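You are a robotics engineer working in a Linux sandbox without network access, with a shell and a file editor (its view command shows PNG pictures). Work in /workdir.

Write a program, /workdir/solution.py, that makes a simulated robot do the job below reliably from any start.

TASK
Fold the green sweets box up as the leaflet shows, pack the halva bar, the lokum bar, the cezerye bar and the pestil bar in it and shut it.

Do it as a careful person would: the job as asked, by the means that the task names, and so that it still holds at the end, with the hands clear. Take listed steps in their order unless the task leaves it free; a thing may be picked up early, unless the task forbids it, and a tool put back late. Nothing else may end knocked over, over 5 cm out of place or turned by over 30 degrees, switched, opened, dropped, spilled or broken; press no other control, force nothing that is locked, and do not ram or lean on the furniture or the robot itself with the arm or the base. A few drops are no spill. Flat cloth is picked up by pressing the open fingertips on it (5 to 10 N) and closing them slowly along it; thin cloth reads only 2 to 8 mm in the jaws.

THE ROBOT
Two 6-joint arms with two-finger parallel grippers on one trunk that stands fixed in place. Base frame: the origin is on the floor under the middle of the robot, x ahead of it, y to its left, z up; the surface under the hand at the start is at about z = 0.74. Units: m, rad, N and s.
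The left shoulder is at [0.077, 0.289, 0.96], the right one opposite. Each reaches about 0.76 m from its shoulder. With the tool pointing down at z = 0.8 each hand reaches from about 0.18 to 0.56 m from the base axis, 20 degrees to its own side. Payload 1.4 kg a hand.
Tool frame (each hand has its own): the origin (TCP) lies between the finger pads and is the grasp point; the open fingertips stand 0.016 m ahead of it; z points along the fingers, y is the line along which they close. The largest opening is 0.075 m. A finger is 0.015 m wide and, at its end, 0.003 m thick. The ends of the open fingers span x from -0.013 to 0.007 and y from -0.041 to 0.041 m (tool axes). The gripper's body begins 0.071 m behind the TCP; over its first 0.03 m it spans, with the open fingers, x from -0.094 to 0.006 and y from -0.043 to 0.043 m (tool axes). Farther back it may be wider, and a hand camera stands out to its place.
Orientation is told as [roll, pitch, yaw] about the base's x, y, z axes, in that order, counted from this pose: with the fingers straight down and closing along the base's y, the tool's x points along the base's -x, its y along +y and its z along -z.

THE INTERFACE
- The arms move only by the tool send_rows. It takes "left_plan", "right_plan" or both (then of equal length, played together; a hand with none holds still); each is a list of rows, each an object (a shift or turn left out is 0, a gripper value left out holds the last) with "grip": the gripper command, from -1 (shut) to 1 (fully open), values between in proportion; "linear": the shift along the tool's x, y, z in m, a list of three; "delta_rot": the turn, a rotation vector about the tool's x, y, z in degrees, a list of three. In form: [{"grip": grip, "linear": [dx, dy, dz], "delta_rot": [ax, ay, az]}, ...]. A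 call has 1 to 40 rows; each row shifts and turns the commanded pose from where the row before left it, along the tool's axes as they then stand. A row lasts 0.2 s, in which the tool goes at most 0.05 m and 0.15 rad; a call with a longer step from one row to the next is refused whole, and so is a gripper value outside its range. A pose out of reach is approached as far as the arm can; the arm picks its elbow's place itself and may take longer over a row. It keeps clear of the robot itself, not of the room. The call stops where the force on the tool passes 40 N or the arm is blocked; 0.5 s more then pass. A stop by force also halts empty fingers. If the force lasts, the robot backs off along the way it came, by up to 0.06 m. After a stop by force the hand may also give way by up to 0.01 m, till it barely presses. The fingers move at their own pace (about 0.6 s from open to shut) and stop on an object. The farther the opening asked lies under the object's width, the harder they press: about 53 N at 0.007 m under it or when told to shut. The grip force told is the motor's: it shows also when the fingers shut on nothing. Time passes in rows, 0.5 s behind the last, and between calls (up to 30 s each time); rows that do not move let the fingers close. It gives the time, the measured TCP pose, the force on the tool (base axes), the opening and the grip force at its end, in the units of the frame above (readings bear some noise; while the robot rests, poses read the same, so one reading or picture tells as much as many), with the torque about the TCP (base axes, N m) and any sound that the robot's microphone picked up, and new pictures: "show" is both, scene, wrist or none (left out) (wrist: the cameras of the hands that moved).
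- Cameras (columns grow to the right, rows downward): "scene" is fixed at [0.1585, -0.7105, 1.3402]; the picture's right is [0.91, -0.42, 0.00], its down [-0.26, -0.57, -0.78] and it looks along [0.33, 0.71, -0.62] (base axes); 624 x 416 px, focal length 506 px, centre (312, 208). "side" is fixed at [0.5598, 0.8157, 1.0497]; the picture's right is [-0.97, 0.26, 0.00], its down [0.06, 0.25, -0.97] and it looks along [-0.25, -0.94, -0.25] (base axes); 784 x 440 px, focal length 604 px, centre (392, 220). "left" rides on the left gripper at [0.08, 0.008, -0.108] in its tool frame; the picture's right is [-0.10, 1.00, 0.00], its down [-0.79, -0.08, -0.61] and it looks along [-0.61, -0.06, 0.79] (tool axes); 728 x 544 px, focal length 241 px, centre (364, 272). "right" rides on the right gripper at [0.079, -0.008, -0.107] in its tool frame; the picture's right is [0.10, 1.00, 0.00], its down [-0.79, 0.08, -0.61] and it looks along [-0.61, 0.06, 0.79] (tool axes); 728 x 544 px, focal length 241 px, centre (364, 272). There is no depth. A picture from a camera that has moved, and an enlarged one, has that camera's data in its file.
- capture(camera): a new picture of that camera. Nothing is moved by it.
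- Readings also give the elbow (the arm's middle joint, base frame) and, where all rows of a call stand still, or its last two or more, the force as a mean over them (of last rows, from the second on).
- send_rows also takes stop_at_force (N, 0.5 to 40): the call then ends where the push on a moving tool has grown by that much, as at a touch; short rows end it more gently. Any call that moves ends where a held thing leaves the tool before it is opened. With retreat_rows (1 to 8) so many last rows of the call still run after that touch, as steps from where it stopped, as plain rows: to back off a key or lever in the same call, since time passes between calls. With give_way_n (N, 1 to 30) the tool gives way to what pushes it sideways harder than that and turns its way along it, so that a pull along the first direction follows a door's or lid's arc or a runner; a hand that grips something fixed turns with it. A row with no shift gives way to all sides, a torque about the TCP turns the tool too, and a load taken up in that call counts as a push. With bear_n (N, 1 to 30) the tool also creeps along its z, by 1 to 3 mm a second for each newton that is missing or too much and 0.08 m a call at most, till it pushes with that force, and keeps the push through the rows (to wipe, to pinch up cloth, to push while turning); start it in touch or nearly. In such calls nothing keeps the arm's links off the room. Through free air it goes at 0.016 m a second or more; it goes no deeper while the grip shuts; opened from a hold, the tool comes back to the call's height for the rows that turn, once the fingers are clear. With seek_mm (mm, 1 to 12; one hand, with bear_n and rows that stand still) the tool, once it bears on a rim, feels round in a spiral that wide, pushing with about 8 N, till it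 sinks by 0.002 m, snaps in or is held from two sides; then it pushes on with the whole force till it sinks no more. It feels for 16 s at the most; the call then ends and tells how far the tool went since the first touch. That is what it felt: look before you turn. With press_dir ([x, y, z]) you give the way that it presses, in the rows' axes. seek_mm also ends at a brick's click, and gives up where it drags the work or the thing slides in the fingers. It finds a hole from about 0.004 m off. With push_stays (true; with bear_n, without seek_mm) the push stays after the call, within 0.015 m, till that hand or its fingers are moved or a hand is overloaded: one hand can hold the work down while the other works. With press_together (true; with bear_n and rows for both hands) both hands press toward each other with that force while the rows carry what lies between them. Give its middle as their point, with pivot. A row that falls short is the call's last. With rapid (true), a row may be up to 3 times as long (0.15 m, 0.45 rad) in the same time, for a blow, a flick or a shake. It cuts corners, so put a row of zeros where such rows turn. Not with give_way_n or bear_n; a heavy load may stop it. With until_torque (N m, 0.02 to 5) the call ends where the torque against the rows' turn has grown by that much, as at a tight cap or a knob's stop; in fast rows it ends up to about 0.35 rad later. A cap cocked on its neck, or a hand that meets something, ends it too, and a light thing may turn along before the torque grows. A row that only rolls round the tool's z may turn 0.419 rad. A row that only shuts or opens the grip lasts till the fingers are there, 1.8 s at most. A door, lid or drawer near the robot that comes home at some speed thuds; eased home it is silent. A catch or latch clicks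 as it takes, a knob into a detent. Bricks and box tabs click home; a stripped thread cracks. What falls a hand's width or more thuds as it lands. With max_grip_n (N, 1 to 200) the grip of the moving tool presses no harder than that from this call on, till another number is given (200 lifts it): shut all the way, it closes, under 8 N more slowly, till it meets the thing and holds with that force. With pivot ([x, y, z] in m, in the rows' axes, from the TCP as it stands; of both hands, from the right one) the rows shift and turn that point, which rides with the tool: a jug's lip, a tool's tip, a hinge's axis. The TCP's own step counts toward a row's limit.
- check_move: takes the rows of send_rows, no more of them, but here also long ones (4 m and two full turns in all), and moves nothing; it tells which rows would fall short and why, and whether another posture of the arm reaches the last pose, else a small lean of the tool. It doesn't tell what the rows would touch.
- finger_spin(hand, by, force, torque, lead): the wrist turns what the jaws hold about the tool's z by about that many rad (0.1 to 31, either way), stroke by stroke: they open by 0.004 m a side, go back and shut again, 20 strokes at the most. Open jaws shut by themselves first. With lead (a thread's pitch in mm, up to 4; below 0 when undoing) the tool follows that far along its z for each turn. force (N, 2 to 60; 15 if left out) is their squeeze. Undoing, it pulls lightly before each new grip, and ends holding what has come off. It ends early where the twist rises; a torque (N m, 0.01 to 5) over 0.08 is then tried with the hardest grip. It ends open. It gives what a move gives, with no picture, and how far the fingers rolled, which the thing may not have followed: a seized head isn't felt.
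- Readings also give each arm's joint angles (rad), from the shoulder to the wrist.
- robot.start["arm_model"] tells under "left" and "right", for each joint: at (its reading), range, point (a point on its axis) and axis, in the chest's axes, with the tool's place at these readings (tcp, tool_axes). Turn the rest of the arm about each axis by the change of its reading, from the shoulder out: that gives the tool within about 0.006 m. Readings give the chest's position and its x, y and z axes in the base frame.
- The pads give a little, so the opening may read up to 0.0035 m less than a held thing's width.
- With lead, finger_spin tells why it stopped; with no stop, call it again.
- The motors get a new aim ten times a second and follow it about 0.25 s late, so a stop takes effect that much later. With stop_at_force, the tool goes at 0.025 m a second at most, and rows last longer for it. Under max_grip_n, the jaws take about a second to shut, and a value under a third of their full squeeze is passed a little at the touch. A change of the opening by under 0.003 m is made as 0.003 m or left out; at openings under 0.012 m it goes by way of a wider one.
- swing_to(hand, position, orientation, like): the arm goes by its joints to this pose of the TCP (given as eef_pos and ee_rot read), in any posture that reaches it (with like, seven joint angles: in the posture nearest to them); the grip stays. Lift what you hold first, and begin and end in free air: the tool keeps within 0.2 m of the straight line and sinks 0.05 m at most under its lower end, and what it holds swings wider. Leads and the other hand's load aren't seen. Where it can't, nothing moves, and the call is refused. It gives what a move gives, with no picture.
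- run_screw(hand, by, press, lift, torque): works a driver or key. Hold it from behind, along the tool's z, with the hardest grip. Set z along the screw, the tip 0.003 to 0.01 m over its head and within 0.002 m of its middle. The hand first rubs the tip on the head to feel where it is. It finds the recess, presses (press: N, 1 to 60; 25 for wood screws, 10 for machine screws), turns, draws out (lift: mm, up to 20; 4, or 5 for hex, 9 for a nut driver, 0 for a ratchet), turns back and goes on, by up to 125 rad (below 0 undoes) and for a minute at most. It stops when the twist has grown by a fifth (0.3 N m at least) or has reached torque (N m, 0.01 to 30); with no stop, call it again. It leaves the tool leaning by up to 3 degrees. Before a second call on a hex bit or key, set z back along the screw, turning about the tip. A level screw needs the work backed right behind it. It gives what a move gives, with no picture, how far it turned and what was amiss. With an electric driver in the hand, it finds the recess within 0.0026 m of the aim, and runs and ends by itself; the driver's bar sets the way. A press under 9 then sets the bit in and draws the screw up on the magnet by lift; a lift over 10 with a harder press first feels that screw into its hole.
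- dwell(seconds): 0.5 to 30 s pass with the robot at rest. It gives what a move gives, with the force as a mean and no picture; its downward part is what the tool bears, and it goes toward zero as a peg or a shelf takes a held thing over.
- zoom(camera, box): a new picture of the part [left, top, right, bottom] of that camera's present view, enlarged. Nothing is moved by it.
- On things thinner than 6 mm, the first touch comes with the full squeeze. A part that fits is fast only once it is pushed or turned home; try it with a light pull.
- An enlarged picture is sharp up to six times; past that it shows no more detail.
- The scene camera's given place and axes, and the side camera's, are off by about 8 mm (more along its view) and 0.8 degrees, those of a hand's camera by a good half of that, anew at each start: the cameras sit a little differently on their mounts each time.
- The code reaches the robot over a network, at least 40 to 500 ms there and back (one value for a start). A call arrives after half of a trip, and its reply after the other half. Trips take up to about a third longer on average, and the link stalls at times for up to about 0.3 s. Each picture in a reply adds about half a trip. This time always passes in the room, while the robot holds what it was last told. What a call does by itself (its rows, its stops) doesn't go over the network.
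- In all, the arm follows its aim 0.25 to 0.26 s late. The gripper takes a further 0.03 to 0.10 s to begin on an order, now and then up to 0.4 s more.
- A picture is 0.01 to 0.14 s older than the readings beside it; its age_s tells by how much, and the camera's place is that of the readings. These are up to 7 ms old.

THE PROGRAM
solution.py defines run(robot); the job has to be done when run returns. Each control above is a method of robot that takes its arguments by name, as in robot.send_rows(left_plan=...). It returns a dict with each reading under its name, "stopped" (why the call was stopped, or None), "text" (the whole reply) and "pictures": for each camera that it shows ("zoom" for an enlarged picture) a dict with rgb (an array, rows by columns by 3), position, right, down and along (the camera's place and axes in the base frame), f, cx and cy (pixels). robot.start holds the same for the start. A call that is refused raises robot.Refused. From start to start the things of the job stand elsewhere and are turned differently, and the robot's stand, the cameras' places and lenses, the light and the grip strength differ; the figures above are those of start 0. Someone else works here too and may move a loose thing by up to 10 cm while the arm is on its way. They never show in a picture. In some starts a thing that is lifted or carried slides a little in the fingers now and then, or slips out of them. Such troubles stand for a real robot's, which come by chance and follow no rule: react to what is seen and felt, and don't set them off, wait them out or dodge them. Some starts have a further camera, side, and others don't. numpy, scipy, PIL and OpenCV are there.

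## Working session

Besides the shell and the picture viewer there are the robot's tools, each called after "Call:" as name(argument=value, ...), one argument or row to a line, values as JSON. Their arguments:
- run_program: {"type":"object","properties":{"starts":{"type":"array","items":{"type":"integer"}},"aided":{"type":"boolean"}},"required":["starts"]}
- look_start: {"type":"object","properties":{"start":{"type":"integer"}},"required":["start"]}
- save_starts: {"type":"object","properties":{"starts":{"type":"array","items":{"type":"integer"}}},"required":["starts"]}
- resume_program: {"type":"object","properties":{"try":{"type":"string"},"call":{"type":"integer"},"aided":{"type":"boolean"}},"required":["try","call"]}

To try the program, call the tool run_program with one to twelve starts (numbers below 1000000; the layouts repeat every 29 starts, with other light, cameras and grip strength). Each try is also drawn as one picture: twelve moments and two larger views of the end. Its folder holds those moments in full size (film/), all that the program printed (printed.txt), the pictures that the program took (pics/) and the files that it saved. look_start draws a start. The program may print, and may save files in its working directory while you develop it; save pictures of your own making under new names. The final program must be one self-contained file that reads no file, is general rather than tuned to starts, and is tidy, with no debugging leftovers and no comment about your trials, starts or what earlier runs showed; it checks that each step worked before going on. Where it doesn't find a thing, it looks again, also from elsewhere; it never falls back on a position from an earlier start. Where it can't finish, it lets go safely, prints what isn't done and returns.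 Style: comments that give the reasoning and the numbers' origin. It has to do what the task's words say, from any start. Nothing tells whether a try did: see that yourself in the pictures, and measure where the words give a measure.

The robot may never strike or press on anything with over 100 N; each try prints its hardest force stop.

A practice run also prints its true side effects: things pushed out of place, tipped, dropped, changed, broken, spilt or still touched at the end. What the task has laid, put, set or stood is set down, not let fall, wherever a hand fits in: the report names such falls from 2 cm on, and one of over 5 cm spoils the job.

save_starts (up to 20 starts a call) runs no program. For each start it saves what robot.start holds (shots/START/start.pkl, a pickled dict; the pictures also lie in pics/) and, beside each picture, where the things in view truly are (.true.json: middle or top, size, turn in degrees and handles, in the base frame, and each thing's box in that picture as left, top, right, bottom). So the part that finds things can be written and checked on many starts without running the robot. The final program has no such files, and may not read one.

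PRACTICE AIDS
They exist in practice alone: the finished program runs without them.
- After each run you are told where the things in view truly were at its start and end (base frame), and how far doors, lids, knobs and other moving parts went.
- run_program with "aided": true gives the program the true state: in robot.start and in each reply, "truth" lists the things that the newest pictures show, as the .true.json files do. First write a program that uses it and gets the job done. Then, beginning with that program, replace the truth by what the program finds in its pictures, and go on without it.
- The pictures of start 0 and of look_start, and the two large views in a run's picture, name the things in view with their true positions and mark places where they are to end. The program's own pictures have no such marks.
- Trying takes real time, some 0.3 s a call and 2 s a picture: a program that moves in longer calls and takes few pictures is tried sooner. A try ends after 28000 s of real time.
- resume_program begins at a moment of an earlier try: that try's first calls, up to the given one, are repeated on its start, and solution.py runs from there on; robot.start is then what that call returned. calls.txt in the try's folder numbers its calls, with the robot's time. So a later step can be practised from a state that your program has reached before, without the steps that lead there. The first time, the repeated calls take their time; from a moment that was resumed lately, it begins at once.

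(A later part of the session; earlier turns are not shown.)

```bash
cd /workdir && sed -n 270,520p dev/fold.py
```

```text
def get_ready(W, stroke, spots=(), may_slide=True):
    """Bring one hand to the stroke's start and set the other on the floor at one of the spots. Gives hand and variant."""
    _, h, i, poses = choose(W, stroke, spots, may_slide)
    if h is None:
        raise Trouble('out of reach')
    g, steps = other(h), stroke.steps(W.box, i)[:stroke.held]
    holder, mate = W.hands[g], sweep(W, h, steps)
    p, R = holder.true()
    stays = min(ease(W, g, p[None] + 0.004 * UP, R[None], holder.width, s.box, mate, ROLL * int(p[2] > TABLE + 0.04), push=holder.push)[0] for s in steps[::4])
    if spots and holder.holds and stays > 0.7 and min(np.linalg.norm(W.box.at(*s) - holder.tip()) for s in spots) < 0.025:
        way = find_way(W, h, (steps[0].p, steps[0].R), steps[0].opening)
        if way is not None:
            follow_way(W, h, way, steps[0].opening)
            return h, i
    let_go(W, g)
    if not spots and stays < 0.9:
        park(W, g, mate)
    travel(W, h, (steps[0].p, steps[0].R), steps[0].opening)
    if not spots:
        return h, i
    for _, (p, R) in poses:
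        way = find_way(W, g, (p + 0.02 * UP, R), 0.0)
        if way is not None:
            follow_way(W, g, way, 0.0)
            press(W, g, (p, R))
            return h, i
    raise Trouble('no way for the holding hand')

def push_stroke(box, name, spots, there, back, carry=0.0, crush=0.0, face=-1, touching=(), count=2500):
    """Shut fingertips push a panel through `there`, a list of crease angles, press on it with the force `crush`, and let it
    come `back`. While the panel is low the finger's shank carries its edge by friction, pressing against it with `carry`."""
    path = there + back
    j = RNG.integers(len(spots), size=count)
    lean, toward, spin, follow = (RNG.uniform(0, 1, (count, 4)) ** [0.7, 1, 1, 2] * [52, 360, 360, 0.6]).T
    R_all = box.R.T @ leaning(lean, toward, spin)
    # The hand may turn along with the panel by the share `follow`.
    turned = [lg(box.R.T @ box.with_(a).frames()[0][NAMES.index(name)] @ box.with_(path[len(path) // 3]).frames()[0][NAMES.index(name)].T @ box.R) for a in path]
    def keys(box, k):
        out = []
        for angles, turn in zip(path, turned):
            b, R = box.with_(angles), box.R @ rv(follow[k, None] * turn) @ R_all[k]
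            p, uv = np.zeros((len(k), 3)), np.zeros((len(k), 2))
            for n in np.unique(j[k]):
                p[j[k] == n], uv[j[k] == n] = touch(b, name, spots[n], R[j[k] == n], 0.0, face)
            outward, away = normal(b, name, face), way_off(b, name, face)
            key = Key(p, R, 0.0, b, [(-carry * np.clip(-outward[2] / 0.5 - 0.3, 0, 1) * away, TIP)])
            # Bad are a contact near the crease, a finger that points away from the face, and one that overhangs a low edge.
            key.into, key.cost = -away, 30 * np.maximum(lever(name, np.array(spots[0]) / 1000) - 0.004 - lever(name, uv), 0)
            key.cost += 0.3 * np.maximum(R[..., 2] @ outward, 0)
            key.rise = np.clip(-2 * outward[2], 0, 1) * np.clip((outward[2] + 0.94) * 8, 0, 1)
            if outward[2] < -0.6:
                rays = SHUT_EDGES @ R.transpose(0, 2, 1)
                height, ahead = rays[..., 2] - rays[..., 2].min(1, keepdims=True), -rays @ away
                ramp = np.degrees((np.where(height < 0.004, ahead, -1).max(1) - np.where(height < 0.018, ahead, -1).max(1)) / 0.014)
                key.cost += 0.004 * (25 - np.degrees(-R[..., 2] @ away)).clip(0) + 0.04 * np.maximum(-12 - ramp, 0)
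            out.append(key)
        def off(key):
            return [key.off(-0.007 * key.into), key.off(-0.009 * key.into - 0.035 * key.R[..., 2])]
        ends, peak = off(out[0])[::-1] + off(out[-1]), out[len(there) - 1]
        # Leaning the force downward, as far as friction allows, keeps it from shoving the box.
        down = (peak.into - 0.4 * UP) / np.linalg.norm(peak.into - 0.4 * UP)
        hard = [peak.plus(u * crush * down) for u in (0.25, 0.5, 0.75, 1, 1, 1, 1, 0.6, 0.25) if crush]
        for key in out[len(there):]:
            key.into = None
        return ends[:2] + out[:len(there)] + hard + out[len(there):] + ends[2:]
    return Stroke(box, keys, 0.002 * lean + 0.04 * j + 0.15 * follow, (name, *touching))

def jaw_axes(out, tilt, side, flip):
    """Tool axes, in the box's, with the jaws closing along the bearing `out`; `tilt` lifts the outer finger."""
    return Rz(out) @ Ry(-tilt) @ turns(side, 0) @ turns(flip, 2) @ R0

def jaw_tip(out, side, flip, which, opening):
    """The lowest corner of the outer (1) or inner (-1) finger's pad, in tool axes."""
    R = jaw_axes(out, 0, side, flip)
    return np.c_[lowest_corner(R)[:, 0], which * np.sign(R[..., 1] @ Rz(out)[:, 0]) * opening / 2, 0 * side + TIP[2]]

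def scoop_stroke(box, shares, name, edges, out, rise=42, press=25.0, span=0.066):
    """One fingertip presses the card on the table, the other squeezes a panel's cut edge and lifts it by friction
    as the hand tilts. `shares` tells how the bend spreads over the creases between the two."""
    j, side, flip = grid(np.arange(len(edges)), np.arange(-40, 41, 8), (90, -90))
    def keys(box, k):
        o = box.R @ Rz(out)[:, 0]
        def tip(which, w):
            return jaw_tip(out, side[k], flip[k], which, w)
        def edge(b):
            return np.array([b.at(*e, -1.5, name) for e in edges])[j[k]]
        # The inner fingertip stays where it is set down; the outer one starts on the table.
        foot = edge(box) * [1, 1, 0] + (box.pos[2] + CARD / 2) * UP - span * o
        under = edge(box)[0, 2] - (box.pos[2] - CARD / 2)
        def key(b, inner, outer, opening=None):
            d = edge(b)[0] - foot[0]
            d = np.array([d @ o, d[2]])
            R = box.R @ jaw_axes(out, np.degrees(np.arctan2(d[1], d[0]) - np.arcsin(under / np.linalg.norm(d))), side[k], flip[k])
            w = opening or np.sqrt(d @ d - under ** 2)
            return Key(foot - apply(R, tip(-1, w)), R, w, b, [(-inner * press * UP, tip(-1, w)), (-outer * press * UP, tip(1, w))], opening or 0.0)
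        down = key(box, 0.15, 0.15, OPEN)
        steps = [down.off(0.02 * UP), down.off(0.004 * UP), down, key(box, 0.5, 0.5, OPEN)] + [key(box, 0.5, 0.5) for _ in range(4)]
        steps[-1].least = span - 0.018
        for a in np.linspace(0, rise, int(rise / 5) + 1):
            b = box.with_({n: box.ang[n] + share * a for n, share in shares.items()})
            steps.append(key(b, 1, 0))
        rest = box.with_({n: max(keeps(b.ang[n]), box.ang[n]) for n in shares})
        end = key(b, 0.3, 0, OPEN)
        return steps + [end, end.off(0.006 * UP + 0.003 * o, box=rest), end.off(0.03 * UP + 0.003 * o, box=rest)]
    return Stroke(box, keys, 0.004 * np.abs(side) + 0.03 * j, (name, *shares))

def roll_stroke(box, reach=30):
    """One finger of the open jaws pushes the inner wall over and down, `reach` mm from its crease; the other
    catches the front wall from outside, and in the end the two pinch the double wall. The tabs have to slide over the
    floor for that, and would jam if the pad rubbed downward: so the jaws then close along a line that rises."""
    far, lean, flip, most = grid((42, 56, 70), np.arange(-20, 21, 10), (90, -90), (22, 30, 38))
    x, side = np.sign(flip) * far, -np.sign(flip) * lean
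    start = np.array([box.ang[n] for n in ROLL])
    curl = max(start[1] + start[2] + 15, 60)
    def state(over):
        top = max(start[1], np.interp(over, (0, 100, 130, 158, 168, 180), (0, 68, 88, 88, 75, 68)))
        return np.interp(over, (60, 100, 130, 152), (76, 84, 88, 90)), top, over - top
    path = [*np.linspace(start, state(curl), 7)] + [state(a) for a in np.linspace(curl, 158, 14)[1:]]
    def keys(box, k):
        def key(angles, tilt, down=5.0):
            b, over = box.with_(dict(zip(ROLL, angles))), angles[1] + angles[2]
            R = box.R @ turns(tilt + 0 * side[k], 0) @ jaw_axes(90, 0, side[k], flip[k])
            lead = np.sign(R[..., 1] @ box.R[:, 1])
            p = np.zeros((len(k), 3))
            for n in np.unique(x[k]):
                m = x[k] == n
                p[m] = touch(b, 'inner', (n, -118.3 - reach), R[m], 0.0, finger=lead[m])[0]
            # The other finger comes down well outside the front wall and only then closes in on it, with its tip or its pad.
            along, outward = R[..., 1] * lead[:, None], normal(b, 'front')
            to_brim = b.at(0, -111.5, -1.5, 'front') - p - R @ TIP
            gap = max((to_brim @ outward / -(along @ outward)).max(), -np.sum(to_brim * along, 1).min()) + np.interp(over, (100, 128), (0.012, 0))
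            w = gap if over > 90 else np.clip(gap, 0.03, 0.05)
            if over > 122:
                return Key(p - along * w / 2, R, w, b, [(-down * UP, TIP)], ask=w if over < 160 else 0.0)
            out = Key(p - along * w / 2, R, w, b, [(-normal(b, 'inner') * over / 70, TIP)])
            out.into = -normal(b, 'inner')
            return out
        def tilt(angles):
            """Both pads stick, so the outer one has to stay at one height on the front wall."""
            _, y, z = box.local(box.with_(dict(zip(ROLL, angles))).at(0, -118.3 - reach, -1.5, 'inner'))
            return np.minimum(most[k], np.degrees(np.arctan2(z - 21, y + 68)))
        out = [key(a, tilt(a)) for a in path]
        pinch = [key(state(a), -8, 2.0) for a in (163, 170, 176, 180, 180, 180)]
        bare = box.copy(**dict.fromkeys((*ROLL, 'fear+', 'fear-'), 0))
        def heel(u, z, force=0.0, opening=0.0):
            R = box.R @ turns(np.full(len(k), -8 + 5 * u), 0) @ jaw_axes(90, 0, (1 - u) * side[k] - u * 27 * np.sign(flip[k]), flip[k])
            tips = np.array([box.at(n, -63.5 - 60 * opening, z) for n in x[k]])
            key = Key(tips - R @ TIP, R, max(opening, 0.009), bare, [(-force * UP, HEEL)], ask=opening)
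            key.grip = 8
            return key
        first = out[0]
        away = way_off(first.box, 'inner')
        return ([first.off(0.009 * away - 0.03 * first.R[..., 2]), first.off(0.007 * away)] + out + pinch
                + [heel(u, 18) for u in (0, 0, 0.5, 1)] + [heel(1, z, f) for z, f in ((16, 4), (13, 9), (11, 14), (10, 20), (10, 26), (10, 31), (10, 12), (11, 2))]
                + [heel(1, z, 0, w) for z, w in ((11, 0.02), (13, 0.045), (22, 0.07), (45, 0.07), (80, 0.07))])
    return Stroke(box, keys, 0.003 * np.abs(lean - 10) + 0.002 * np.abs(far - 56) + 0.004 * np.abs(most - 30), ROLL + ('fear+', 'fear-'))
HEEL = np.array([-0.094, 0, -0.071])

def lid_state(total):
    """How a bend spreads over the creases of the back wall and the lid: the back wall goes first."""
    lid = max(0.2 * total, total - 90)
    return {'back': total - lid, 'lid': lid}

def lift_stroke(box, rise=90):
    """The jaws pinch a wing lightly, so that it can turn between them, and take the lid over far enough to stay upright."""
    s, y, side, flip, follow = grid((1, -1), (200, 180), np.arange(-40, 41, 10), (90, -90), (0.45, 0.6, 0.75))
    upright = box.with_({'wing+': 90, 'wing-': 90})
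    def keys(box, k):
        def key(a, opening, lift=0.0, out=0.0):
            b = Box(box.pos, box.R, {**upright.ang, **lid_state(a)})
            R = box.R @ turns(follow[k] * a, 0) @ jaw_axes(0, 0, side[k], flip[k])
            spots = np.array([b.at(n * 112, m, -out, 'wing' + '-+'[int(n > 0)]) for n, m in zip(s[k], y[k])])
            return Key(spots - lift * R[..., 2] - R @ TIP, R, max(opening, 0.004), b, ask=opening)
        rest = keeps(lid_state(rise)['back']) + keeps(lid_state(rise)['lid']) + 4
        return ([key(0, 0.046, 0.045, 8), key(0, 0.046, 0, 8)] + [key(0, 0, 0, out) for out in (8, 4, 0, 0, 0)]
                + [key(a, 0) for a in (*np.linspace(0, rise, 14)[1:], *np.linspace(rise, rest, 6)[1:])]
                + [key(rest, 0.046, 0, 8)] * 2 + [key(rest, 0.046, 0.04, 8)])
    return Stroke(box, keys, 0.002 * np.abs(side) + 0.3 * (0.75 - follow), ('wing+', 'wing-'))

def seat_stroke(box):
    """The end of the shut fingers, set level across the double wall, presses its top down."""
    x, side, across, yaw = grid((-60, -40, -20, 0, 20, 40, 60), np.arange(-40, 41, 10), (-8, 0, 8, 16), (-30, -15, 0, 15, 30, 150, 165, 180, 195, 210))
    R_all = turns(-across, 0) @ turns(side, 1) @ jaw_axes(90, 0, 0 * side, yaw)
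    def keys(box, k):
        R = box.R @ R_all[k]
        key = Key(np.array([box.at(n, -61.5, 47.5) for n in x[k]]) - apply(R, lowest_corner(R) * [0, 1, 1]), R, 0.0, box)
        return [key.off(0.03 * UP), key.off(0.007 * UP)] + [key.plus(-f * UP) for f in (3, 8, 14, 20, 26, 29, 12, 2)] + [key.off(0.006 * UP), key.off(0.03 * UP)]
    # What counts is how level the fingertip's end lies across the wall; its inner corner may be a little lower.
    slope = np.degrees(np.arctan(R_all[:, 2, 0] / R_all[:, 1, 0]))
    return Stroke(box, keys, 0.003 * np.abs(side) + 0.001 * np.abs(x) + 0.02 * np.abs(slope + 3) + 0.3 * np.abs(np.sin(np.radians(yaw))), ROLL)

def lid_over(box, total):
    """The back wall's and the lid's creases when the lid is pushed over: the wall goes on until it meets the ears."""
    lid = max(box.ang['lid'], total - 90.5)
    return {'back': total - lid, 'lid': lid}

# The flap's tip passes the front wall's top when the lid is 163 degrees over; at 168 a finger on the flap's middle has to leave.
TUCKING = (155, 159, 162, 165, 168)
def tuck_stroke(box, bent):
    """Shut fingertips push the flap in until it is `bent` that far, and keep it so while the lid comes down."""
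    x, lean, toward, spin = grid((0, 30, -30), (30, 40, 50), np.arange(-130, -49, 20), np.arange(0, 360, 15))
    R_all, loose = leaning(lean, toward, spin), min(box.ang['flap'], bent)
    def keys(box, k):
        def key(total, flap):
            R, b, p = box.R @ R_all[k], box.with_({'back': 90.5, 'lid': total - 90.5, 'flap': flap}), np.zeros((len(k), 3))
            for n in np.unique(x[k]):
                p[x[k] == n] = touch(b, 'flap', (n, 254), R[x[k] == n], 0.0)[0]
            # The crease takes about 0.08 N there for each degree.
            return Key(p, R, 0.0, b, [(-0.08 * (flap - loose + 6) * normal(b, 'flap'), TIP)])
        on = [key(TUCKING[0], flap) for flap in np.linspace(loose, bent, 4)] + [key(total, bent) for total in TUCKING[1:]]
        away = normal(on[0].box, 'flap')
        return ([on[0].off(d * away) for d in (0.025, 0.005)] + on[1:]
                + [on[-1].off(z * UP - y * box.R[:, 1]) for y, z in ((0.008, 0.002), (0.025, 0.008), (0.055, 0.03))])
    return Stroke(box, keys, 0.002 * np.abs(toward + 90) + 0.002 * np.abs(x) + 0.004 * np.abs(lean - 45), ('flap', 'lid') + ROLL)

GRASP = np.array([0.0, 0.0, 0.010])     # the tool point that is put 4 mm over a bar's middle
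# The hand leans along the bar, and takes it at or beside its middle. For a far bar the jaws may also come askew
# or tilted: they set it straight as they shut.
BAR_SIDE, BAR_FLIP, BAR_END, BAR_ALONG, BAR_ASKEW, BAR_TILT = grid(np.arange(-48, 49, 8), (90, -90), (90, -90), (0, 0.014, -0.014), (0, 18, -18, 35, -35), (0, 14, -14))
BAR_COST = 0.002 * np.abs(BAR_SIDE) + 5 * np.abs(BAR_ALONG) + 0.016 * np.abs(BAR_ASKEW) + 0.035 * np.abs(BAR_TILT)
BAR_AXES = jaw_axes(90, 0, BAR_SIDE, BAR_FLIP)
def bar_key(middle, R, k, lift, opening, box, ask=None):
    middle, R = middle + R[..., 0] * BAR_ALONG[k, None], R @ BAR_AXES[k]
    return Key(middle + (0.004 + lift) * UP - R @ GRASP, R, opening, box, ask=ask)

def pick_stroke(box, name, bar, opening):
    def keys(box, k):
        def key(lift, opening, ask=None):
            return bar_key(bar[0], bar[1] @ turns(BAR_ASKEW[k], 2) @ turns(BAR_TILT[k], 0), k, lift, opening, box, ask)
        return [key(z, opening) for z in (0.06, 0.025, 0)] + [key(z, 2 * BAR[1], 0.0) for z in (0, 0.02, 0.055)]
    return Stroke(box, keys, BAR_COST + 2 * (opening < 0.05) * (BAR_ASKEW != 0), (name,))

def put_stroke(box, spot, turn=0.0):
    """Set a bar down with its middle at `spot` (mm, the box's axes), along the box's y or turned from that."""
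    def keys(box, k):
        def key(lift, opening, ask=None):
            return bar_key(box.at(*spot), box.R @ turns(BAR_END[k] + turn, 2), k, lift, opening, box, ask)
        return [key(z, 2 * BAR[1], 0.0) for z in (0.07, 0.05, 0.024, 0.004, 0)] + [key(z, 0.039) for z in (0, 0.022, 0.07)]
    return Stroke(box, keys, BAR_COST, ('side+', 'side-'))
ROLL = ('front', 'top', 'inner')
```

```bash
cd /workdir && cat dev/job.py
```

```text
# ---------------------------------------------------------------- doing a stroke
def observe(W, *tries):
    """Look with all cameras after a stroke. `tries` are the crease angles that it may have left, the likeliest first."""
    W.loosen(0.004, 1.5, [7 if any(n in t for t in tries) else 2 * (abs(W.box.ang[n]) > 5) for n in HINGES])
    views = look(W, W.cameras, tries or ({},))
    note('  now', mm(W.box.pos[:2], 0), round(W.box.yaw), ' '.join(f'{k} {v:.0f}' for k, v in W.box.ang.items() if abs(v) > 2))
    return views

def approach(W, stroke, spots=(), may_slide=True, **options):
    """Bring the hands to a stroke, look once more and go up to the card. Gives the hand, the variant and its steps."""
    h, i = get_ready(W, stroke, spots, may_slide)
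    look_again(W, h)
    steps = stroke.steps(W.box, i)
    move(W, h, steps[:2], **options)
    settle(W, h, steps[1])
    return h, i, steps

def back_off(W, h):
    """Leave whatever the fingers touch: let it go, then up and back along them."""
    hand = W.hands[h]
    here = hand.key()
    if hand.load is NO_LOAD and hand.width > 0.002:
        here.opening = min(hand.width + 0.012, OPEN)
    else:
        here.opening = hand.opening
    for key in here.off(0), here.off(0.012 * UP), here.off(0.03 * UP - 0.02 * here.R[:, 2]):
        move(W, h, [key])

def perform(W, stroke, spots=(), may_slide=True, **options):
    """Do a stroke, or as much of it as will go. Gives the last step that was reached."""
    h, _, steps = approach(W, stroke, spots, may_slide, **options)
    hand, part = W.hands[h], []
    for key, after in zip(steps[2:-2], steps[3:]):
        part.append(key)
        if key.least or after is steps[-2] or (key.into is None) != (after.into is None):
            if not (move if key.into is None else drive)(W, h, part, **options) or hand.width < key.least:
                note('BAIL', mm(hand.width))
                p, R = hand.true()
                back_off(W, h)
                return min(part, key=lambda k: np.linalg.norm(k.p - p) + 0.1 * np.linalg.norm(k.R - R))
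            part = []
    if not move(W, h, steps[-2:], **options):
        back_off(W, h)
    return steps[-1]

# ---------------------------------------------------------------- folding
def floor_spots(xs, ys):
    return [(x, y, 1.5) for y in ys for x in xs]
# Where the other hand may hold the box down.
MIDDLE = floor_spots((0, 35, -35), (0,)) + floor_spots((0,), (30, -30)) + floor_spots((60, -60), (20, -20))
REAR = floor_spots((0, 35, -35), (40, 55, 20))
LID = floor_spots((0, 30, -30), (150, 170, 130))
WINGS = floor_spots((0, 30, -30), (185, 165))
RIM = [(x, -65, 46.4) for x in (0, 30, -30, 60, -60)]

# For each panel that starts flat on the table: points of its cut edge to lift it by, and the bearing of that edge.
EDGES = {'inner': ([(x, -159.9) for x in (0, 15, -15)], -90), 'flap': ([(x, 271) for x in (0, 30, -30, 55, -55)], 90)}
# For each panel that is folded by pushing: where to push, how far, where to hold, and the forces that carry and crush it.
BENDS = {'flap': ([(x, 262) for x in (0, 30, -30, 55, -55)], 130, LID, 4, 0)}
for t, s in SIDES:
    EDGES['side' + t] = [(s * 141.5, y) for y in (0, 25, -25, 45, -45)], 90 - 90 * s
    EDGES['wing' + t] = [(s * 129.1, y) for y in (185, 170, 200)], 90 - 90 * s
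    BENDS['side' + t] = [(s * 131, y) for y in (0, 35, -35)], 143, MIDDLE, 4, 24
    BENDS['wing' + t] = [(s * 120, y) for y in (185, 170, 200)], 160, WINGS, 4, 0
    BENDS['fear' + t] = [(s * 113, -110)], 143, MIDDLE, 0, 0
    BENDS['bear' + t] = [(s * 113, 105)], 143, MIDDLE, 0, 0

def lies_flat(box, name):
    """Whether a panel's edge is too low for a fingertip to get under it."""
    return name in EDGES and box.local(box.at(*EDGES[name][0][0], 0, name))[2] < 7.5

def scoop(W, name):
    # The front's cut edge is two creases away from the finger that presses, and these share the bend.
    shares, rise = ({'top': 0.55, 'inner': 0.45}, 55) if name == 'inner' else ({name: 1}, 42)
    perform(W, scoop_stroke(W.box, shares, name, *EDGES[name], rise), max_grip_n=16)
    observe(W, *[{n: W.box.ang[n] + share * kept for n, share in shares.items()} for kept in (14, 0, 26)])

def bend_stroke(box, name):
    spots, peak, _, carry, crush = BENDS[name]
    there = [*np.linspace(box.ang[name], peak, int((peak - box.ang[name]) / 8) + 2), peak, peak]
    back = np.linspace(peak, keeps(peak) - 3, 4)[1:]
    return push_stroke(box, name, spots, *([{name: a} for a in part] for part in (there, back)), carry, crush)

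def bend(W, name):
    """Fold a panel far past the right angle, so that it is near that when it has sprung back."""
    before, kept = W.box.ang[name], keeps(BENDS[name][1])
    perform(W, bend_stroke(W.box, name), BENDS[name][2])
    # The ears of a side that is crushed flat are bent back a little by the floor.
    ears = {n: W.box.ang[n] - 6 * (before < 50) for n in HINGES if PANELS[n]['parent'] == name}
    observe(W, *[{name: a, **ears} for a in np.arange(kept - 3, min(before, kept - 3) - 12, -13)])

def straighten(W, name):
    """A crease keeps some degrees of the way it was last moved, so a side that was pushed outward is pinched upright once more."""
    perform(W, slide_stroke(W.box, np.zeros((1, 3)), name), max_grip_n=10)
    observe(W, {name: W.box.ang[name] + 4})

def raise_front(W):
    start = np.array([W.box.ang[n] for n in ROLL])
    def state(a):
        give = np.interp(a - start[0], (0, 12, 40, 92), (0, 11, 25, 36))
        return dict(zip(ROLL, (a, start[1] + 0.55 * give, start[2] + 0.45 * give)))
    there = [state(a) for a in (*np.linspace(start[0], max(24, start[0]), 7), *np.linspace(max(24, start[0]), 94, 11)[1:], 94)]
    back = [state(80), state(65), state(50), dict(zip(ROLL, (45, start[1] + 5, start[2])))]
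    perform(W, push_stroke(W.box, 'inner', [(x, -134) for x in (0, 20, -20)], there, back, 4.0, touching=ROLL), MIDDLE)
    observe(W, *[dict(zip(ROLL, (front, start[1] + top, start[2]))) for front in (42, 28, 14, 0) for top in (18, 3)])

LOCKED = dict(zip(ROLL, (89, 86, 94)))
SPRUNG = [dict(zip(ROLL, a)) for a in ((51, 48, 55), (51, 50, 35), (46, 38, 15), (42, 33, 4), (55, 65, 65), (70, 70, 75))]
def roll(W):
    h, _, steps = approach(W, roll_stroke(W.box), REAR, max_grip_n=25)
    n, before = 2 + sum(key.into is not None for key in steps), W.clicks
    if drive(W, h, steps[2:n]):
        for key in steps[n:]:
            move(W, h, [key], max_grip_n=key.grip or 25)
    else:
        back_off(W, h)
    note('CLICKS', W.clicks - before)
    observe(W, *([LOCKED] + SPRUNG if W.clicks > before else SPRUNG + [LOCKED]))

def seat(W):
    perform(W, seat_stroke(W.box))
    observe(W, LOCKED, *SPRUNG)

# ---------------------------------------------------------------- packing
PLACES = (-60, -20, 20, 60)      # across the box: four bars of 32 mm leave 8 mm for each finger

def seek(W, name):
    """Find a bar anew, from where the hands are or from above."""
    for place in None, (28, 0.3, 0.3), (0, 0.3, 0.3), (0, 0.27, 0.15):
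        if place:
            overview(W, *place)
        find_bars(W, observe(W), [name])
        if name in W.things:
            return
    raise Trouble(f'the {name} bar was not found')

def picks(W, name, bar):
    """For each hand the ease of all variants of taking a bar, and the jaws' opening for it."""
    # Wide jaws forgive more; narrow ones fit in where the bar lies close to something.
    for opening in 0.068, 0.044:
        pick = pick_stroke(W.box, name, bar, opening)
        limit = {h: np.zeros(len(pick.cost)) for h in HANDS}
        for worth, h, i in sum((pick.rate(W, h, W.box, most=400) for h in HANDS), []):
            limit[h][i] = worth + pick.cost[i]
        if max(map(max, limit.values())) > 0.3:
            break
    return limit, opening

def rated(W, put, limit):
    """The worth of the best variant that suits both a pick and a put, with its hand and number."""
    put.limit = limit
    return pair(W, put, W.box, ())[:3]

def halfway(W, name, limit, put):
    """A put on a free part of the table from which a bar can be taken on to the box, and the worth of the harder move."""
    bar, best = W.things[name][0], (-9, None)
    others = [b for n, b in W.things.items() if n != name] + [block(W.box.at(0, 100), (0.13, 0.172, 0.05), W.box.R)]
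    spots = bar + RNG.normal(0, 0.09, (400, 3)) * [1, 1, 0] + [0.7 * (0.38 - bar[0]), 0, 0]
    free = np.min([block_gap(spots, 0, b) for b in others], 0) > 0.07
    for spot in [p for p in spots[free] if cv2.pointPolygonTest(W.table, p[:2].tolist(), False) > 0][:25]:
        yaw = RNG.uniform(-90, 90)
        first = put_stroke(W.box, W.box.local(spot), yaw - W.box.yaw - 90)
        worth = rated(W, first, limit)[0]
        if worth > best[0]:
            worth = min(worth, rated(W, put, picks(W, name, block(spot, BAR, Rz(yaw)))[0])[0])
            best = max(best, (worth, first), key=lambda o: o[0])
        if best[0] > 0.5:
            break
    return best

def pack(W, name):
    if name not in W.things:
        seek(W, name)
    limit, opening = picks(W, name, W.things[name])
    puts = {x: put_stroke(W.box, (x, 3, 11)) for x in PLACES if x not in W.packed.values()}
    # Far places are filled first, while there is still a choice.
    x = max(puts, key=lambda x: min(rated(W, puts[x], limit)[0], 0.6) + W.box.at(x, 0)[0])
    put = puts[x]
    worth, h, i, _ = choose(W, put)
    if worth < 0.25:
        better, first = halfway(W, name, limit, put)
        if better > worth + 0.15:
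            x, put, (worth, h, i) = None, first, rated(W, first, limit)
    if h is None:
        make_room(W, name)
        raise Trouble(f'the {name} bar is out of reach')
    note('PACK', name, x, h, BAR_SIDE[i], BAR_ASKEW[i], BAR_TILT[i], opening)
    let_go(W, other(h))
    park(W, other(h), sweep(W, h, put.steps(W.box, i)))
    carry(W, h, i, name, opening, put)
    check_bar(W, h, name, x)

def make_room(W, name):
    """Slide the box away from a bar."""
    outline = W.box.frames()
    outline = outline[1][E_PANEL] + apply(outline[0][E_PANEL], E_POINT) - W.box.pos
    def gap(d):
        return min(block_gap(W.box.pos + [*d[:2], 0] + outline @ Rz(d[2]).T, 0, W.things[name]).min(), 0.1) - 0.2 * np.hypot(*d[:2])
    for d in sorted(RNG.normal(0, 1, (60, 3)) * [0.04, 0.06, 20], key=gap, reverse=True):
        if slide_path(W, d) is not None and pair(W, slide_stroke(W.box, slide_path(W, d)), W.box, ())[0] > 0.4:
            return slide(W, d)

def carry(W, h, i, name, opening, put):
    hand, bar = W.hands[h], W.things[name]
    top = pick_stroke(W.box, name, bar, opening).steps(W.box, i)[0]
    travel(W, h, (top.p, top.R), opening)
    # The bar is taken as the hand's own camera sees it, and only if it is still there.
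    seen, match = find_bar(name, snap(W, [h]), bar[0][:2], (0.05, 0.05), taken_by(W, name))
    turn = (np.degrees(lg(seen[1] @ bar[1].T)[2]) + 90) % 180 - 90
    note('  near', mm(seen[0] - bar[0], 0), round(turn), round(float(match), 2))
    if match < 0.42 or np.linalg.norm(seen[0] - bar[0]) > 0.025 or abs(turn) > 20:
        del W.things[name]
        raise Trouble(f'the {name} bar has moved')
    pick = pick_stroke(W.box, name, block(seen[0], BAR, Rz(turn) @ bar[1]), opening).steps(W.box, i)
    for key in pick[1:3]:
        move(W, h, [key])
        settle(W, h, key)
    # Sweets keep a dent from about 7 N on.
    W.play({}, {h: 0.0}, rest=8, max_grip_n=6)
    note('  grip', mm(hand.width), W.last[h + '_grip_force'])
    del W.things[name]
    def keep_hold(went=True):
        # A bar reads 32 mm across, or 19 mm if it has come to stand on its edge.
        if not (went and 0.014 < hand.width < 0.037):
            hand.load = NO_LOAD
            back_off(W, h)
            raise Trouble(f'the {name} bar is not in the jaws')
    keep_hold()
    keep_hold(move(W, h, pick[4:]))
    hand.load = np.c_[GRASP + np.outer(np.array([-0.03, 0, 0.03]) - BAR_ALONG[i], BAR_AXES[i][0]), [0.021] * 3]
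    try:
        top = put.steps(W.box, i)[0]
        travel(W, h, (top.p, top.R), hand.width)
        look_again(W, h)
    except Trouble:
        keep_hold(not W.slipped)
        travel(W, h, (pick[-1].p, pick[-1].R), hand.width)
        set_down(W, h, pick[4], pick[3], pick[2:0:-1])
        raise
    note('  grip', mm(hand.width), W.last[h + '_grip_force'])
    steps = put.steps(W.box, i)
    keep_hold(move(W, h, steps[1:3]))
    settle(W, h, steps[2])
    keep_hold()
    set_down(W, h, steps[3], steps[4], steps[5:])

def set_down(W, h, above, down, away):
    move(W, h, [above])
    settle(W, h, above)
    move(W, h, [down.plus(-2 * UP)])
    W.hands[h].load = NO_LOAD
    W.play({}, {h: away[0].opening})
    move(W, h, away[1:])

def check_bar(W, h, name, x):
    """See where a bar has come to lie; it is packed if it is at its place `x` in the box."""
    views = observe(W)
    bar, match = find_bar(name, views, W.hands[h].tip()[:2], (0.06, 0.06), taken_by(W, name))
    W.things.pop(name, None)
    ends = W.box.local(bar[0] + np.outer((-1, 1), BAR[0] * bar[1][:, 0]))
    note('  laid', np.round(ends[:, :2]).tolist(), round(float(match), 2))
    if x is not None and match > 0.3 and np.all(np.abs(ends[:, :2] - (x, 3)) < (14, 58)):
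        W.packed[name] = x
    elif match > 0.42:
        W.things[name] = bar

# ---------------------------------------------------------------- shutting
def lift_lid(W):
    perform(W, lift_stroke(W.box, 78), RIM, max_grip_n=8)
    observe(W, *[{'back': back, 'lid': lid} for back, lid in ((19, 8), (29, 5), (10, 7), (0, 0))])

def raise_stroke(box):
    total = box.ang['back'] + box.ang['lid']
    there = [lid_over(box, t) for t in np.linspace(total, 135, int((135 - total) / 8) + 2)]
    back = [{'back': b, 'lid': l} for b, l in ((80, 38), (66, 30), (54, 22), (45, 16))]
    return push_stroke(box, 'lid', [(x, 220) for x in (0, 25, -25)], there, back, touching=('flap',))

def raise_lid(W):
    """Pushed over from behind, the lid stays steep enough for a finger to reach its middle."""
    perform(W, raise_stroke(W.box), RIM)
    observe(W, *[{'back': back, 'lid': lid} for back, lid in ((47, 20), (47, 8), (35, 12), (24, 8), (14, 7))])

LAST_DEGREES = (146, 151, *TUCKING, 172, 176, 180)
def shut_stroke(box):
    total = box.ang['back'] + box.ang['lid']
    totals = [*np.linspace(total, 140, int(abs(140 - total) / 8) + 2), *LAST_DEGREES]
    stroke = push_stroke(box, 'lid', [(x, 168) for x in (0, 25, -25)], [lid_over(box, t) for t in totals], [])
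    stroke.held -= len(LAST_DEGREES)
    return stroke

SHUT = {'back': 88, 'lid': 91, 'flap': 88}
def shut(W):
    """One hand pushes the lid over and down. The other holds the box at first, and then tucks the flap in."""
    stroke, was = shut_stroke(W.box), dict(W.box.ang)
    h, i, steps = approach(W, stroke, RIM)
    hand, g, n = W.hands[h], other(h), len(steps) - 2 - len(LAST_DEGREES)
    try:
        if not drive(W, h, steps[2:n + 1]):
            raise Trouble('the lid got away')
        W.box = steps[n].box
        let_go(W, g)
        tuck, mate = tuck_stroke(W.box, 102 + 4 * min(W.tries['shut'] - 1, 2)), sweep(W, h, steps[n:-5])
        for worth, _, k in tuck.rate(W, g, W.box, mate=mate)[:40:8]:
            first = tuck.steps(W.box, k)[0]
            way = find_way(W, g, (first.p, first.R), 0.0)
            if way is not None:
                break
        else:
            raise Trouble('no way to the flap')
        note('TUCK', round(worth, 2), k)
        follow_way(W, g, way, 0.0)
        W.loosen(0.008, 3)
        observe(W, {'back': 90, 'lid': 54}, {'back': 84, 'lid': 54})
        # The finger lies on the lid, so whatever gap the two seem to have is an error that stays.
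        p, R = hand.true()
        gap = ((p + SHUT_EDGES @ R.T - W.box.at(0, 170, -1.5, 'lid')) @ normal(W.box, 'lid')).min()
        note('MISS', mm(gap))
        lid, flap = dict(zip(LAST_DEGREES, stroke.steps(W.box, i)[n:])), tuck.steps(W.box, k)
        for key in lid.values():
            key.p = key.p - np.clip(gap, -0.006, 0.006) * key.into
        drive(W, h, [lid[151], lid[155]])
        for key in flap[:5]:
            move(W, g, [key])
        # A flap that has landed on the wall buckles from about 9 N.
        for total, key in zip(TUCKING[1:], flap[5:]):
            move(W, g, [key])
            drive(W, h, [lid[total]], most=7, keep=True)
        note('  tucked lag', mm(W.box.R.T @ (lid[168].p + lid[168].R @ TIP - hand.tip()), 0), np.round(hand.push[:3], 1)); peek(W)
        move(W, g, flap[-3:])
        drive(W, h, [lid[t] for t in (172, 176, 180)], most=12, keep=True)
        peek(W)
        down = hand.key()
        down.opening = 0.0
        move(W, h, [down.off(0).plus(-f * UP) for f in (12, 18, 12, 6, 1)])
        move(W, h, [down.off(z * UP) for z in (0.004, 0.008, 0.015, 0.03, 0.07)])
    except Trouble:
        # The finger gives way to the lid as it springs back.
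        let_go(W, g)
        move(W, h, [key.off(0) for key in steps[n:n - 7:-1]])
        back_off(W, h)
    W.loosen(0.01, 4)
    observe(W, SHUT, *[{'back': b, 'lid': l, 'flap': f} for b, l, f in ((55, 54, was['flap']), (55, 54, 45), (52, 36, was['flap']), (88, 70, was['flap']), (47, 20, was['flap']))])

# ---------------------------------------------------------------- the job
EARS = ('fear+', 'fear-', 'bear+', 'bear-')
def next_step(W):
    """The first thing that is still to be done, in the leaflet's order: its name and how to do it. None at the end."""
    box, angle = W.box, W.box.ang
    def short(name, wanted, step=None):
        """A crease that won't keep its angle after two tries is left at a little less."""
        return angle[name] < wanted - 3 * max(W.tries[step or name] - 1, 0)
    def fold(name):
        return (name + ' edge', partial(scoop, W, name)) if lies_flat(box, name) else (name, partial(bend, W, name))
    def ease_of(name):
        lifted = box.with_({name: max(angle[name], 14)})
        return pair(W, bend_stroke(lifted, name), lifted, MIDDLE)[0] + 0.3 * (not lies_flat(box, name))
    if min(angle['front'], angle['top'] + 10, angle['inner']) < 78:
        sides = [n for n in ('side+', 'side-') if short(n, 68)]
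        if sides:
            return fold(max(sides, key=ease_of) if len(sides) > 1 else sides[0])
        for name in EARS:
            if short(name, 70):
                return fold(name)
        for name in 'side+', 'side-':
            if short(name, 81, name + ' upright'):
                return name + ' upright', partial(straighten, W, name)
        if lies_flat(box, 'inner'):
            return fold('inner')
        return ('front', partial(raise_front, W)) if short('front', 28) else ('roll', partial(roll, W))
    if not W.clicks and W.tries['seat'] < 2:
        return 'seat', partial(seat, W)
    over = angle['back'] + angle['lid']
    if over < 12:
        for name, wanted in ('flap', 55), ('wing+', 85), ('wing-', 85):
            if short(name, wanted):
                return fold(name)
        for name in BARS:
            if name not in W.packed:
                return name, partial(pack, W, name)
        return 'lift', partial(lift_lid, W)
    if over < 50:
        return 'raise', partial(raise_lid, W)
    return ('shut', partial(shut, W)) if over < 172 else None

def clear_hands(W):
    """Take both hands off the box and back; one that is hemmed in waits for the other."""
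    waiting = list(HANDS)
    for h in HANDS:
        let_go(W, h)
    for turn in range(4):
        for h in waiting[:]:
            try:
                if turn > 1:
                    back_off(W, h)
                park(W, h)
                waiting.remove(h)
            except Trouble:
                pass

def work(W):
    step = next_step(W)
    while step:
        name, action = step
        if W.tries[name] == 9:
            raise Trouble(f'the step "{name}" has failed again and again')
        W.whim = 0.05 * W.tries[name]
        W.tries[name] += 1
        begun(W, name)
        try:
            action()
        except Trouble as trouble:
            note('TROUBLE', trouble)
            clear_hands(W)
            W.loosen(0.006, 2, [5 * (abs(W.box.ang[n]) > 5) for n in HINGES])
            observe(W)
        step = next_step(W)
```

```bash
cd /workdir && cat dev/tr.py dev/st.py && python3 dev/st.py 085_start7,085_start12,085_start28,085_start23 2>&1 | cut -c1-200 | head -60
```

```text
import sys,pickle,numpy as np
# tr.py dir first last hand creases [every]
d,a,b,h,names=sys.argv[1:6]; every=int(sys.argv[6]) if len(sys.argv)>6 else 1; f=open(f'/workdir/runs/{d}/trace.pkl','rb'); R=[]
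while True:
    try: R.append(pickle.load(f))
    except EOFError: break
R=[r for r in R if int(a)<=r['n']<=int(b)]; h={'l':'left','r':'right'}[h]; T0=next((r['true'] for r in R if r['true']),None); TIP=np.array([0,0,0.016])
def s(v): return ','.join(str(int(round(x))) for x in v)
for i,r in enumerate(R[::every]):
    H=r['hands'][h]; p,Q=H['pose']; pa,Qa=H['aim']; bp,bR=r['box']; T=r['true']; tip=p+Q@TIP
    mv=(T[0]-T0[0]) if T else np.zeros(3)
    print(r['n'],'tip',s((tip-bp-mv)@bR*1000),'lag',s((pa+Qa@TIP-tip)@bR*1000),'P',s(H['push'][:3]@bR),f"w{H['width']*1000:.0f}" if H['width']>0.002 else '',
      ('| '+' '.join(f'{T[2][k]:.0f}' if k in T[2] else '?' for k in names.split(','))+' mv '+s((mv@bR*1000)[:2])+(f' tilt{T[3]}' if T[3] else '')) if T else '', 'z '+s(Q[:,2]@bR*10)+' x '+s(Q[:,0]@bR*10) if i%12==0 else '')
import sys,re
# one line per step: name, READY, events, estimate changes and errors
for d in sys.argv[1].split(','):
    L=open(f'/workdir/runs/{d}/log.txt').read().split('STEP ')[1:]; prev={}; out=[]
    for b in L:
        ls=b.split('\n'); name=ls[0].split(' call ')[0]; call=ls[0].split(' call ')[1].split()[0]; o=[]; now=None; err=''
        for l in ls[1:]:
            w=l.split()
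            if not w: continue
            if w[0]=='READY': o.append(w[1][0]+w[3])
            elif w[0]=='SLIDE': o.append('S')
            elif w[0] in('BAIL','STOP','SHORT','RESYNC'): o.append(w[0]+(w[1] if w[0]=='BAIL' else ''))
            elif w[0] in('TROUBLE','CLICKS','GIVE','PACK','near','grip','laid','PEEK','tucked','MISS','TUCK','DONE','Traceback','out','bar') or 'Error' in w[0]: o.append('<'+re.sub(r'\.0\b|(?<=,) ','',' '.join(w))[:90]+'>')
            elif w[0]=='SEARCH' and w[1]=='moved': o.append('MOVED')
            elif w[0]=='now': t=l.split(']')[1].split(); now=dict(zip(t[1::2],map(int,t[2::2])))
            elif w[0]=='look' and len(w[2])>1: err=' '.join(f'{a} {b}/{c}' for a,b,c in re.findall(r'([a-z+-]+) (-?\d+)/(-?\d+)',l.split(']')[-1]) if abs(int(b)-int(c))>5)
        ch=''
        if now is not None:
            ch=' '.join(f'{k} {now.get(k,0)}' for k in sorted(set(now)|set(prev)) if abs(now.get(k,0)-prev.get(k,0))>3 or k==name.split()[0]); prev=now
        o=[x for i,x in enumerate(o) if i==0 or x!=o[i-1]]
        out.append(f'{call} {name}: {" ".join(o)} > {ch}'+(f' !{err}' if err else ''))
    pat=sys.argv[2] if len(sys.argv)>2 else '.'
    print('==',d); print('\n'.join(l for l in out if re.search(pat,l.split(':')[0])))
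== 085_start7
12 side- edge #1: r1.1 > side- 12
27 side- #1: r0.75 BAIL0.0 > side- 63
64 side- #2: r0.92 > bear- -12 fear- 5 side- 82 !fear- 5/-12
91 side+ edge #1: r1.11 > side+ 12
108 side+ #1: S r1.1 l0.84 BAIL0.0 > side+ 70 !fear- 4/-12
168 side+ #2: l1.04 > side+ 55 !fear- 4/-12
206 side+ #3: l0.99 BAIL0.0 > side+ 73 !fear- 4/-12
220 end:  > 
== 085_start12
12 side+ edge #1: l1.02 > side+ 10
24 side+ #1: l0.59 BAIL0.0 > side+ 59
59 side+ #2: l0.94 > side+ 85 !fear+ -0/-29 bear+ -1/-29
97 side- edge #1: l1.03 > side- 12 !bear+ -0/-29
114 side- #1: S l0.95 r0.82 MOVED > bear- -6 fear- -5 side- 77 !fear+ 0/-29 bear+ -0/-29
174 side- #2: l1.0 > bear- -21 side- 84 !fear+ 1/-29 bear+ -0/-29 fear- -7/-23
210 end:  > 
== 085_start28
12 side- edge #1: l0.97 > side- 13
24 side- #1: l0.85 > side- 77
66 side+ edge #1: S l1.17 l1.05 > side+ 10
104 side+ #1: l0.75 BAIL0.0 > side+ 62
139 side+ #2: l0.93 > side+ 85 !fear+ -2/-36 bear+ 3/-36
179 side- #2: r1.08 > bear- -6 side- 84 !fear+ -3/-36 bear+ 3/-36 fear- -1/-34 bear- -6/-34
218 end:  > 
== 085_start23
13 side- edge #1: l1.17 > side- 11
25 side- #1: l0.77 > bear- -7 fear- -8 side- 86 !fear- -8/-31 bear- -7/-31
70 side+ edge #1: l1.0 > 
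87 side+ edge #2: l0.94 > side+ 11
99 side+ #1: S l1.12 l0.73 BAIL0.0 > fear- -24 side+ 56 !bear- -7/-31
158 side+ #2: l0.93 > fear+ -14 fear- -32 side+ 83 !bear+ -2/-15 bear- -6/-31
188 end:  > 
```

```bash
cd /workdir && python3 dev/tr.py 085_start7 108 168 l side+,fear+,bear+ 1 2>&1 | cut -c1-200 | head -70
```

```text
109 tip -30,499,172 lag 0,-2,0 P 0,0,0  | 12 0 0 mv 0,0 z 2,-1,-10 x -9,5,-2
110 tip -30,499,172 lag 1,-2,0 P 0,0,0  | 12 ? ? mv 0,0 
112 tip -29,498,172 lag 1,-2,0 P 0,0,0  | 12 ? ? mv 0,0 
113 tip -29,499,172 lag 1,-2,0 P 0,0,0  | 12 ? ? mv 0,0 
114 tip -29,499,172 lag 1,-2,0 P 0,0,0  | 12 ? ? mv 0,0 
115 tip -29,499,172 lag 1,-2,0 P 0,0,0  | 12 ? ? mv 0,0 
116 tip -26,498,172 lag 1,-3,0 P 0,0,0  | 12 ? ? mv -3,1 
117 tip -27,499,172 lag 1,-3,0 P 0,0,0  | 12 ? ? mv -2,-1 tilt1 
118 tip -28,499,171 lag 1,-3,0 P 0,0,0  | 12 ? ? mv -1,0 tilt1 
119 tip -28,498,171 lag 1,-3,0 P 0,0,0  | 12 ? ? mv -2,1 tilt1 
120 tip -29,498,171 lag 1,-3,0 P 0,0,0  | 12 ? ? mv -1,1 tilt1 
121 tip -27,495,171 lag 1,-3,0 P 0,0,0  | 12 ? ? mv -2,3 
122 tip -27,495,171 lag 1,-3,0 P 0,0,0  | 12 ? ? mv -2,3 z 2,-1,-10 x -9,5,-2
123 tip -27,495,171 lag 1,-3,0 P 0,0,0  | 12 ? ? mv -2,3 
124 tip -27,496,171 lag 1,-3,0 P 0,0,0  | 12 ? ? mv -2,3 
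125 tip -27,496,171 lag 1,-3,0 P 0,0,0  | 12 ? ? mv -2,3 
130 tip 161,18,27 lag 3,-2,2 P 0,0,0  | 12 0 0 mv 0,4 
131 tip 161,18,27 lag 3,-1,2 P 0,0,0  | 12 0 0 mv 0,4 
132 tip 161,17,27 lag 3,-1,2 P 0,0,0  | 12 0 0 mv 0,4 
134 tip 161,17,28 lag 3,0,2 P 0,0,0  | 12 0 0 mv 0,4 
135 tip 161,17,28 lag 3,0,2 P 0,0,0  | 12 0 0 mv 0,4 
137 tip 162,8,25 lag -3,2,-6 P 0,0,0  | 12 0 0 mv 0,4 
138 tip 153,-3,6 lag -2,-2,-1 P 0,0,0  | 12 0 0 mv 0,4 
139 tip 153,-5,6 lag -2,1,-2 P 0,0,0  | 12 0 0 mv 0,4 
140 tip 152,-5,5 lag -2,1,-1 P 0,0,0  | 12 0 0 mv 0,4 z -3,-6,-7 x -4,8,-5
141 tip 152,-5,5 lag -1,0,-1 P 0,0,0  | 12 0 0 mv 0,4 
142 tip 139,-4,7 lag 6,0,-2 P -4,0,0  | 12 0 0 mv 0,4 
143 tip 139,-4,7 lag 2,0,-2 P -4,0,0  | 12 0 0 mv 0,4 
144 tip 138,-4,7 lag 0,-1,2 P -4,0,-1  | 12 0 0 mv 0,4 
145 tip 138,-4,8 lag -3,-1,5 P -4,0,-1  | 12 0 0 mv 0,4 
146 tip 137,-5,11 lag -6,0,3 P -5,0,0  | 15 0 0 mv -1,5 
147 tip 137,-5,11 lag -5,0,0 P -6,0,1  | 15 0 0 mv -1,5 
148 tip 136,-7,14 lag -4,0,-1 P -7,0,1  | 17 0 0 mv -1,5 
149 tip 136,-6,14 lag -4,1,-1 P -8,0,1  | 18 0 0 mv -1,5 
150 tip 136,-6,14 lag -4,1,-1 P -9,0,0  | 18 0 0 mv -1,5 
151 tip 134,-4,15 lag -6,0,1 P -9,1,0  | 21 0 0 mv -1,5 
152 tip 133,-5,16 lag -5,0,0 P -10,0,0  | 21 0 0 mv -1,5 z -3,-6,-7 x -4,8,-5
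153 tip 133,-5,16 lag -4,0,0 P -11,0,0  | 21 0 0 mv -1,5 
154 tip 131,-5,19 lag -3,0,-2 P -12,0,0  | 25 0 0 mv -1,5 
155 tip 126,-5,28 lag -2,0,-7 P -12,1,0  | 39 0 0 mv -1,5 
156 tip 124,-5,31 lag -4,0,-7 P -11,1,-2  | 45 0 0 mv -2,4 
157 tip 123,-4,30 lag -9,0,-4 P -10,1,-2  | 46 0 0 mv -2,4 
158 tip 96,-4,34 lag 13,0,-5 P -9,0,-3  | 89 0 0 mv -2,4 
159 tip 84,2,27 lag 22,-6,4 P -6,0,-4  | 126 0 0 mv -2,4 
160 tip 84,2,28 lag 7,-1,1 P -2,0,-1  | 126 0 0 mv -2,4 
161 tip 85,1,28 lag -2,1,-1 P 0,0,0  | 123 0 0 mv -2,4 
162 tip 88,-3,38 lag -5,4,2 P 0,0,0  | 110 0 0 mv -2,4 
163 tip 88,10,55 lag -2,-1,4 P 0,0,0  | 83 0 0 mv -2,4 
164 tip 86,17,71 lag 4,-2,1 P 0,0,0  | 70 0 0 mv -2,4 z -4,-6,-7 x -4,8,-5
```

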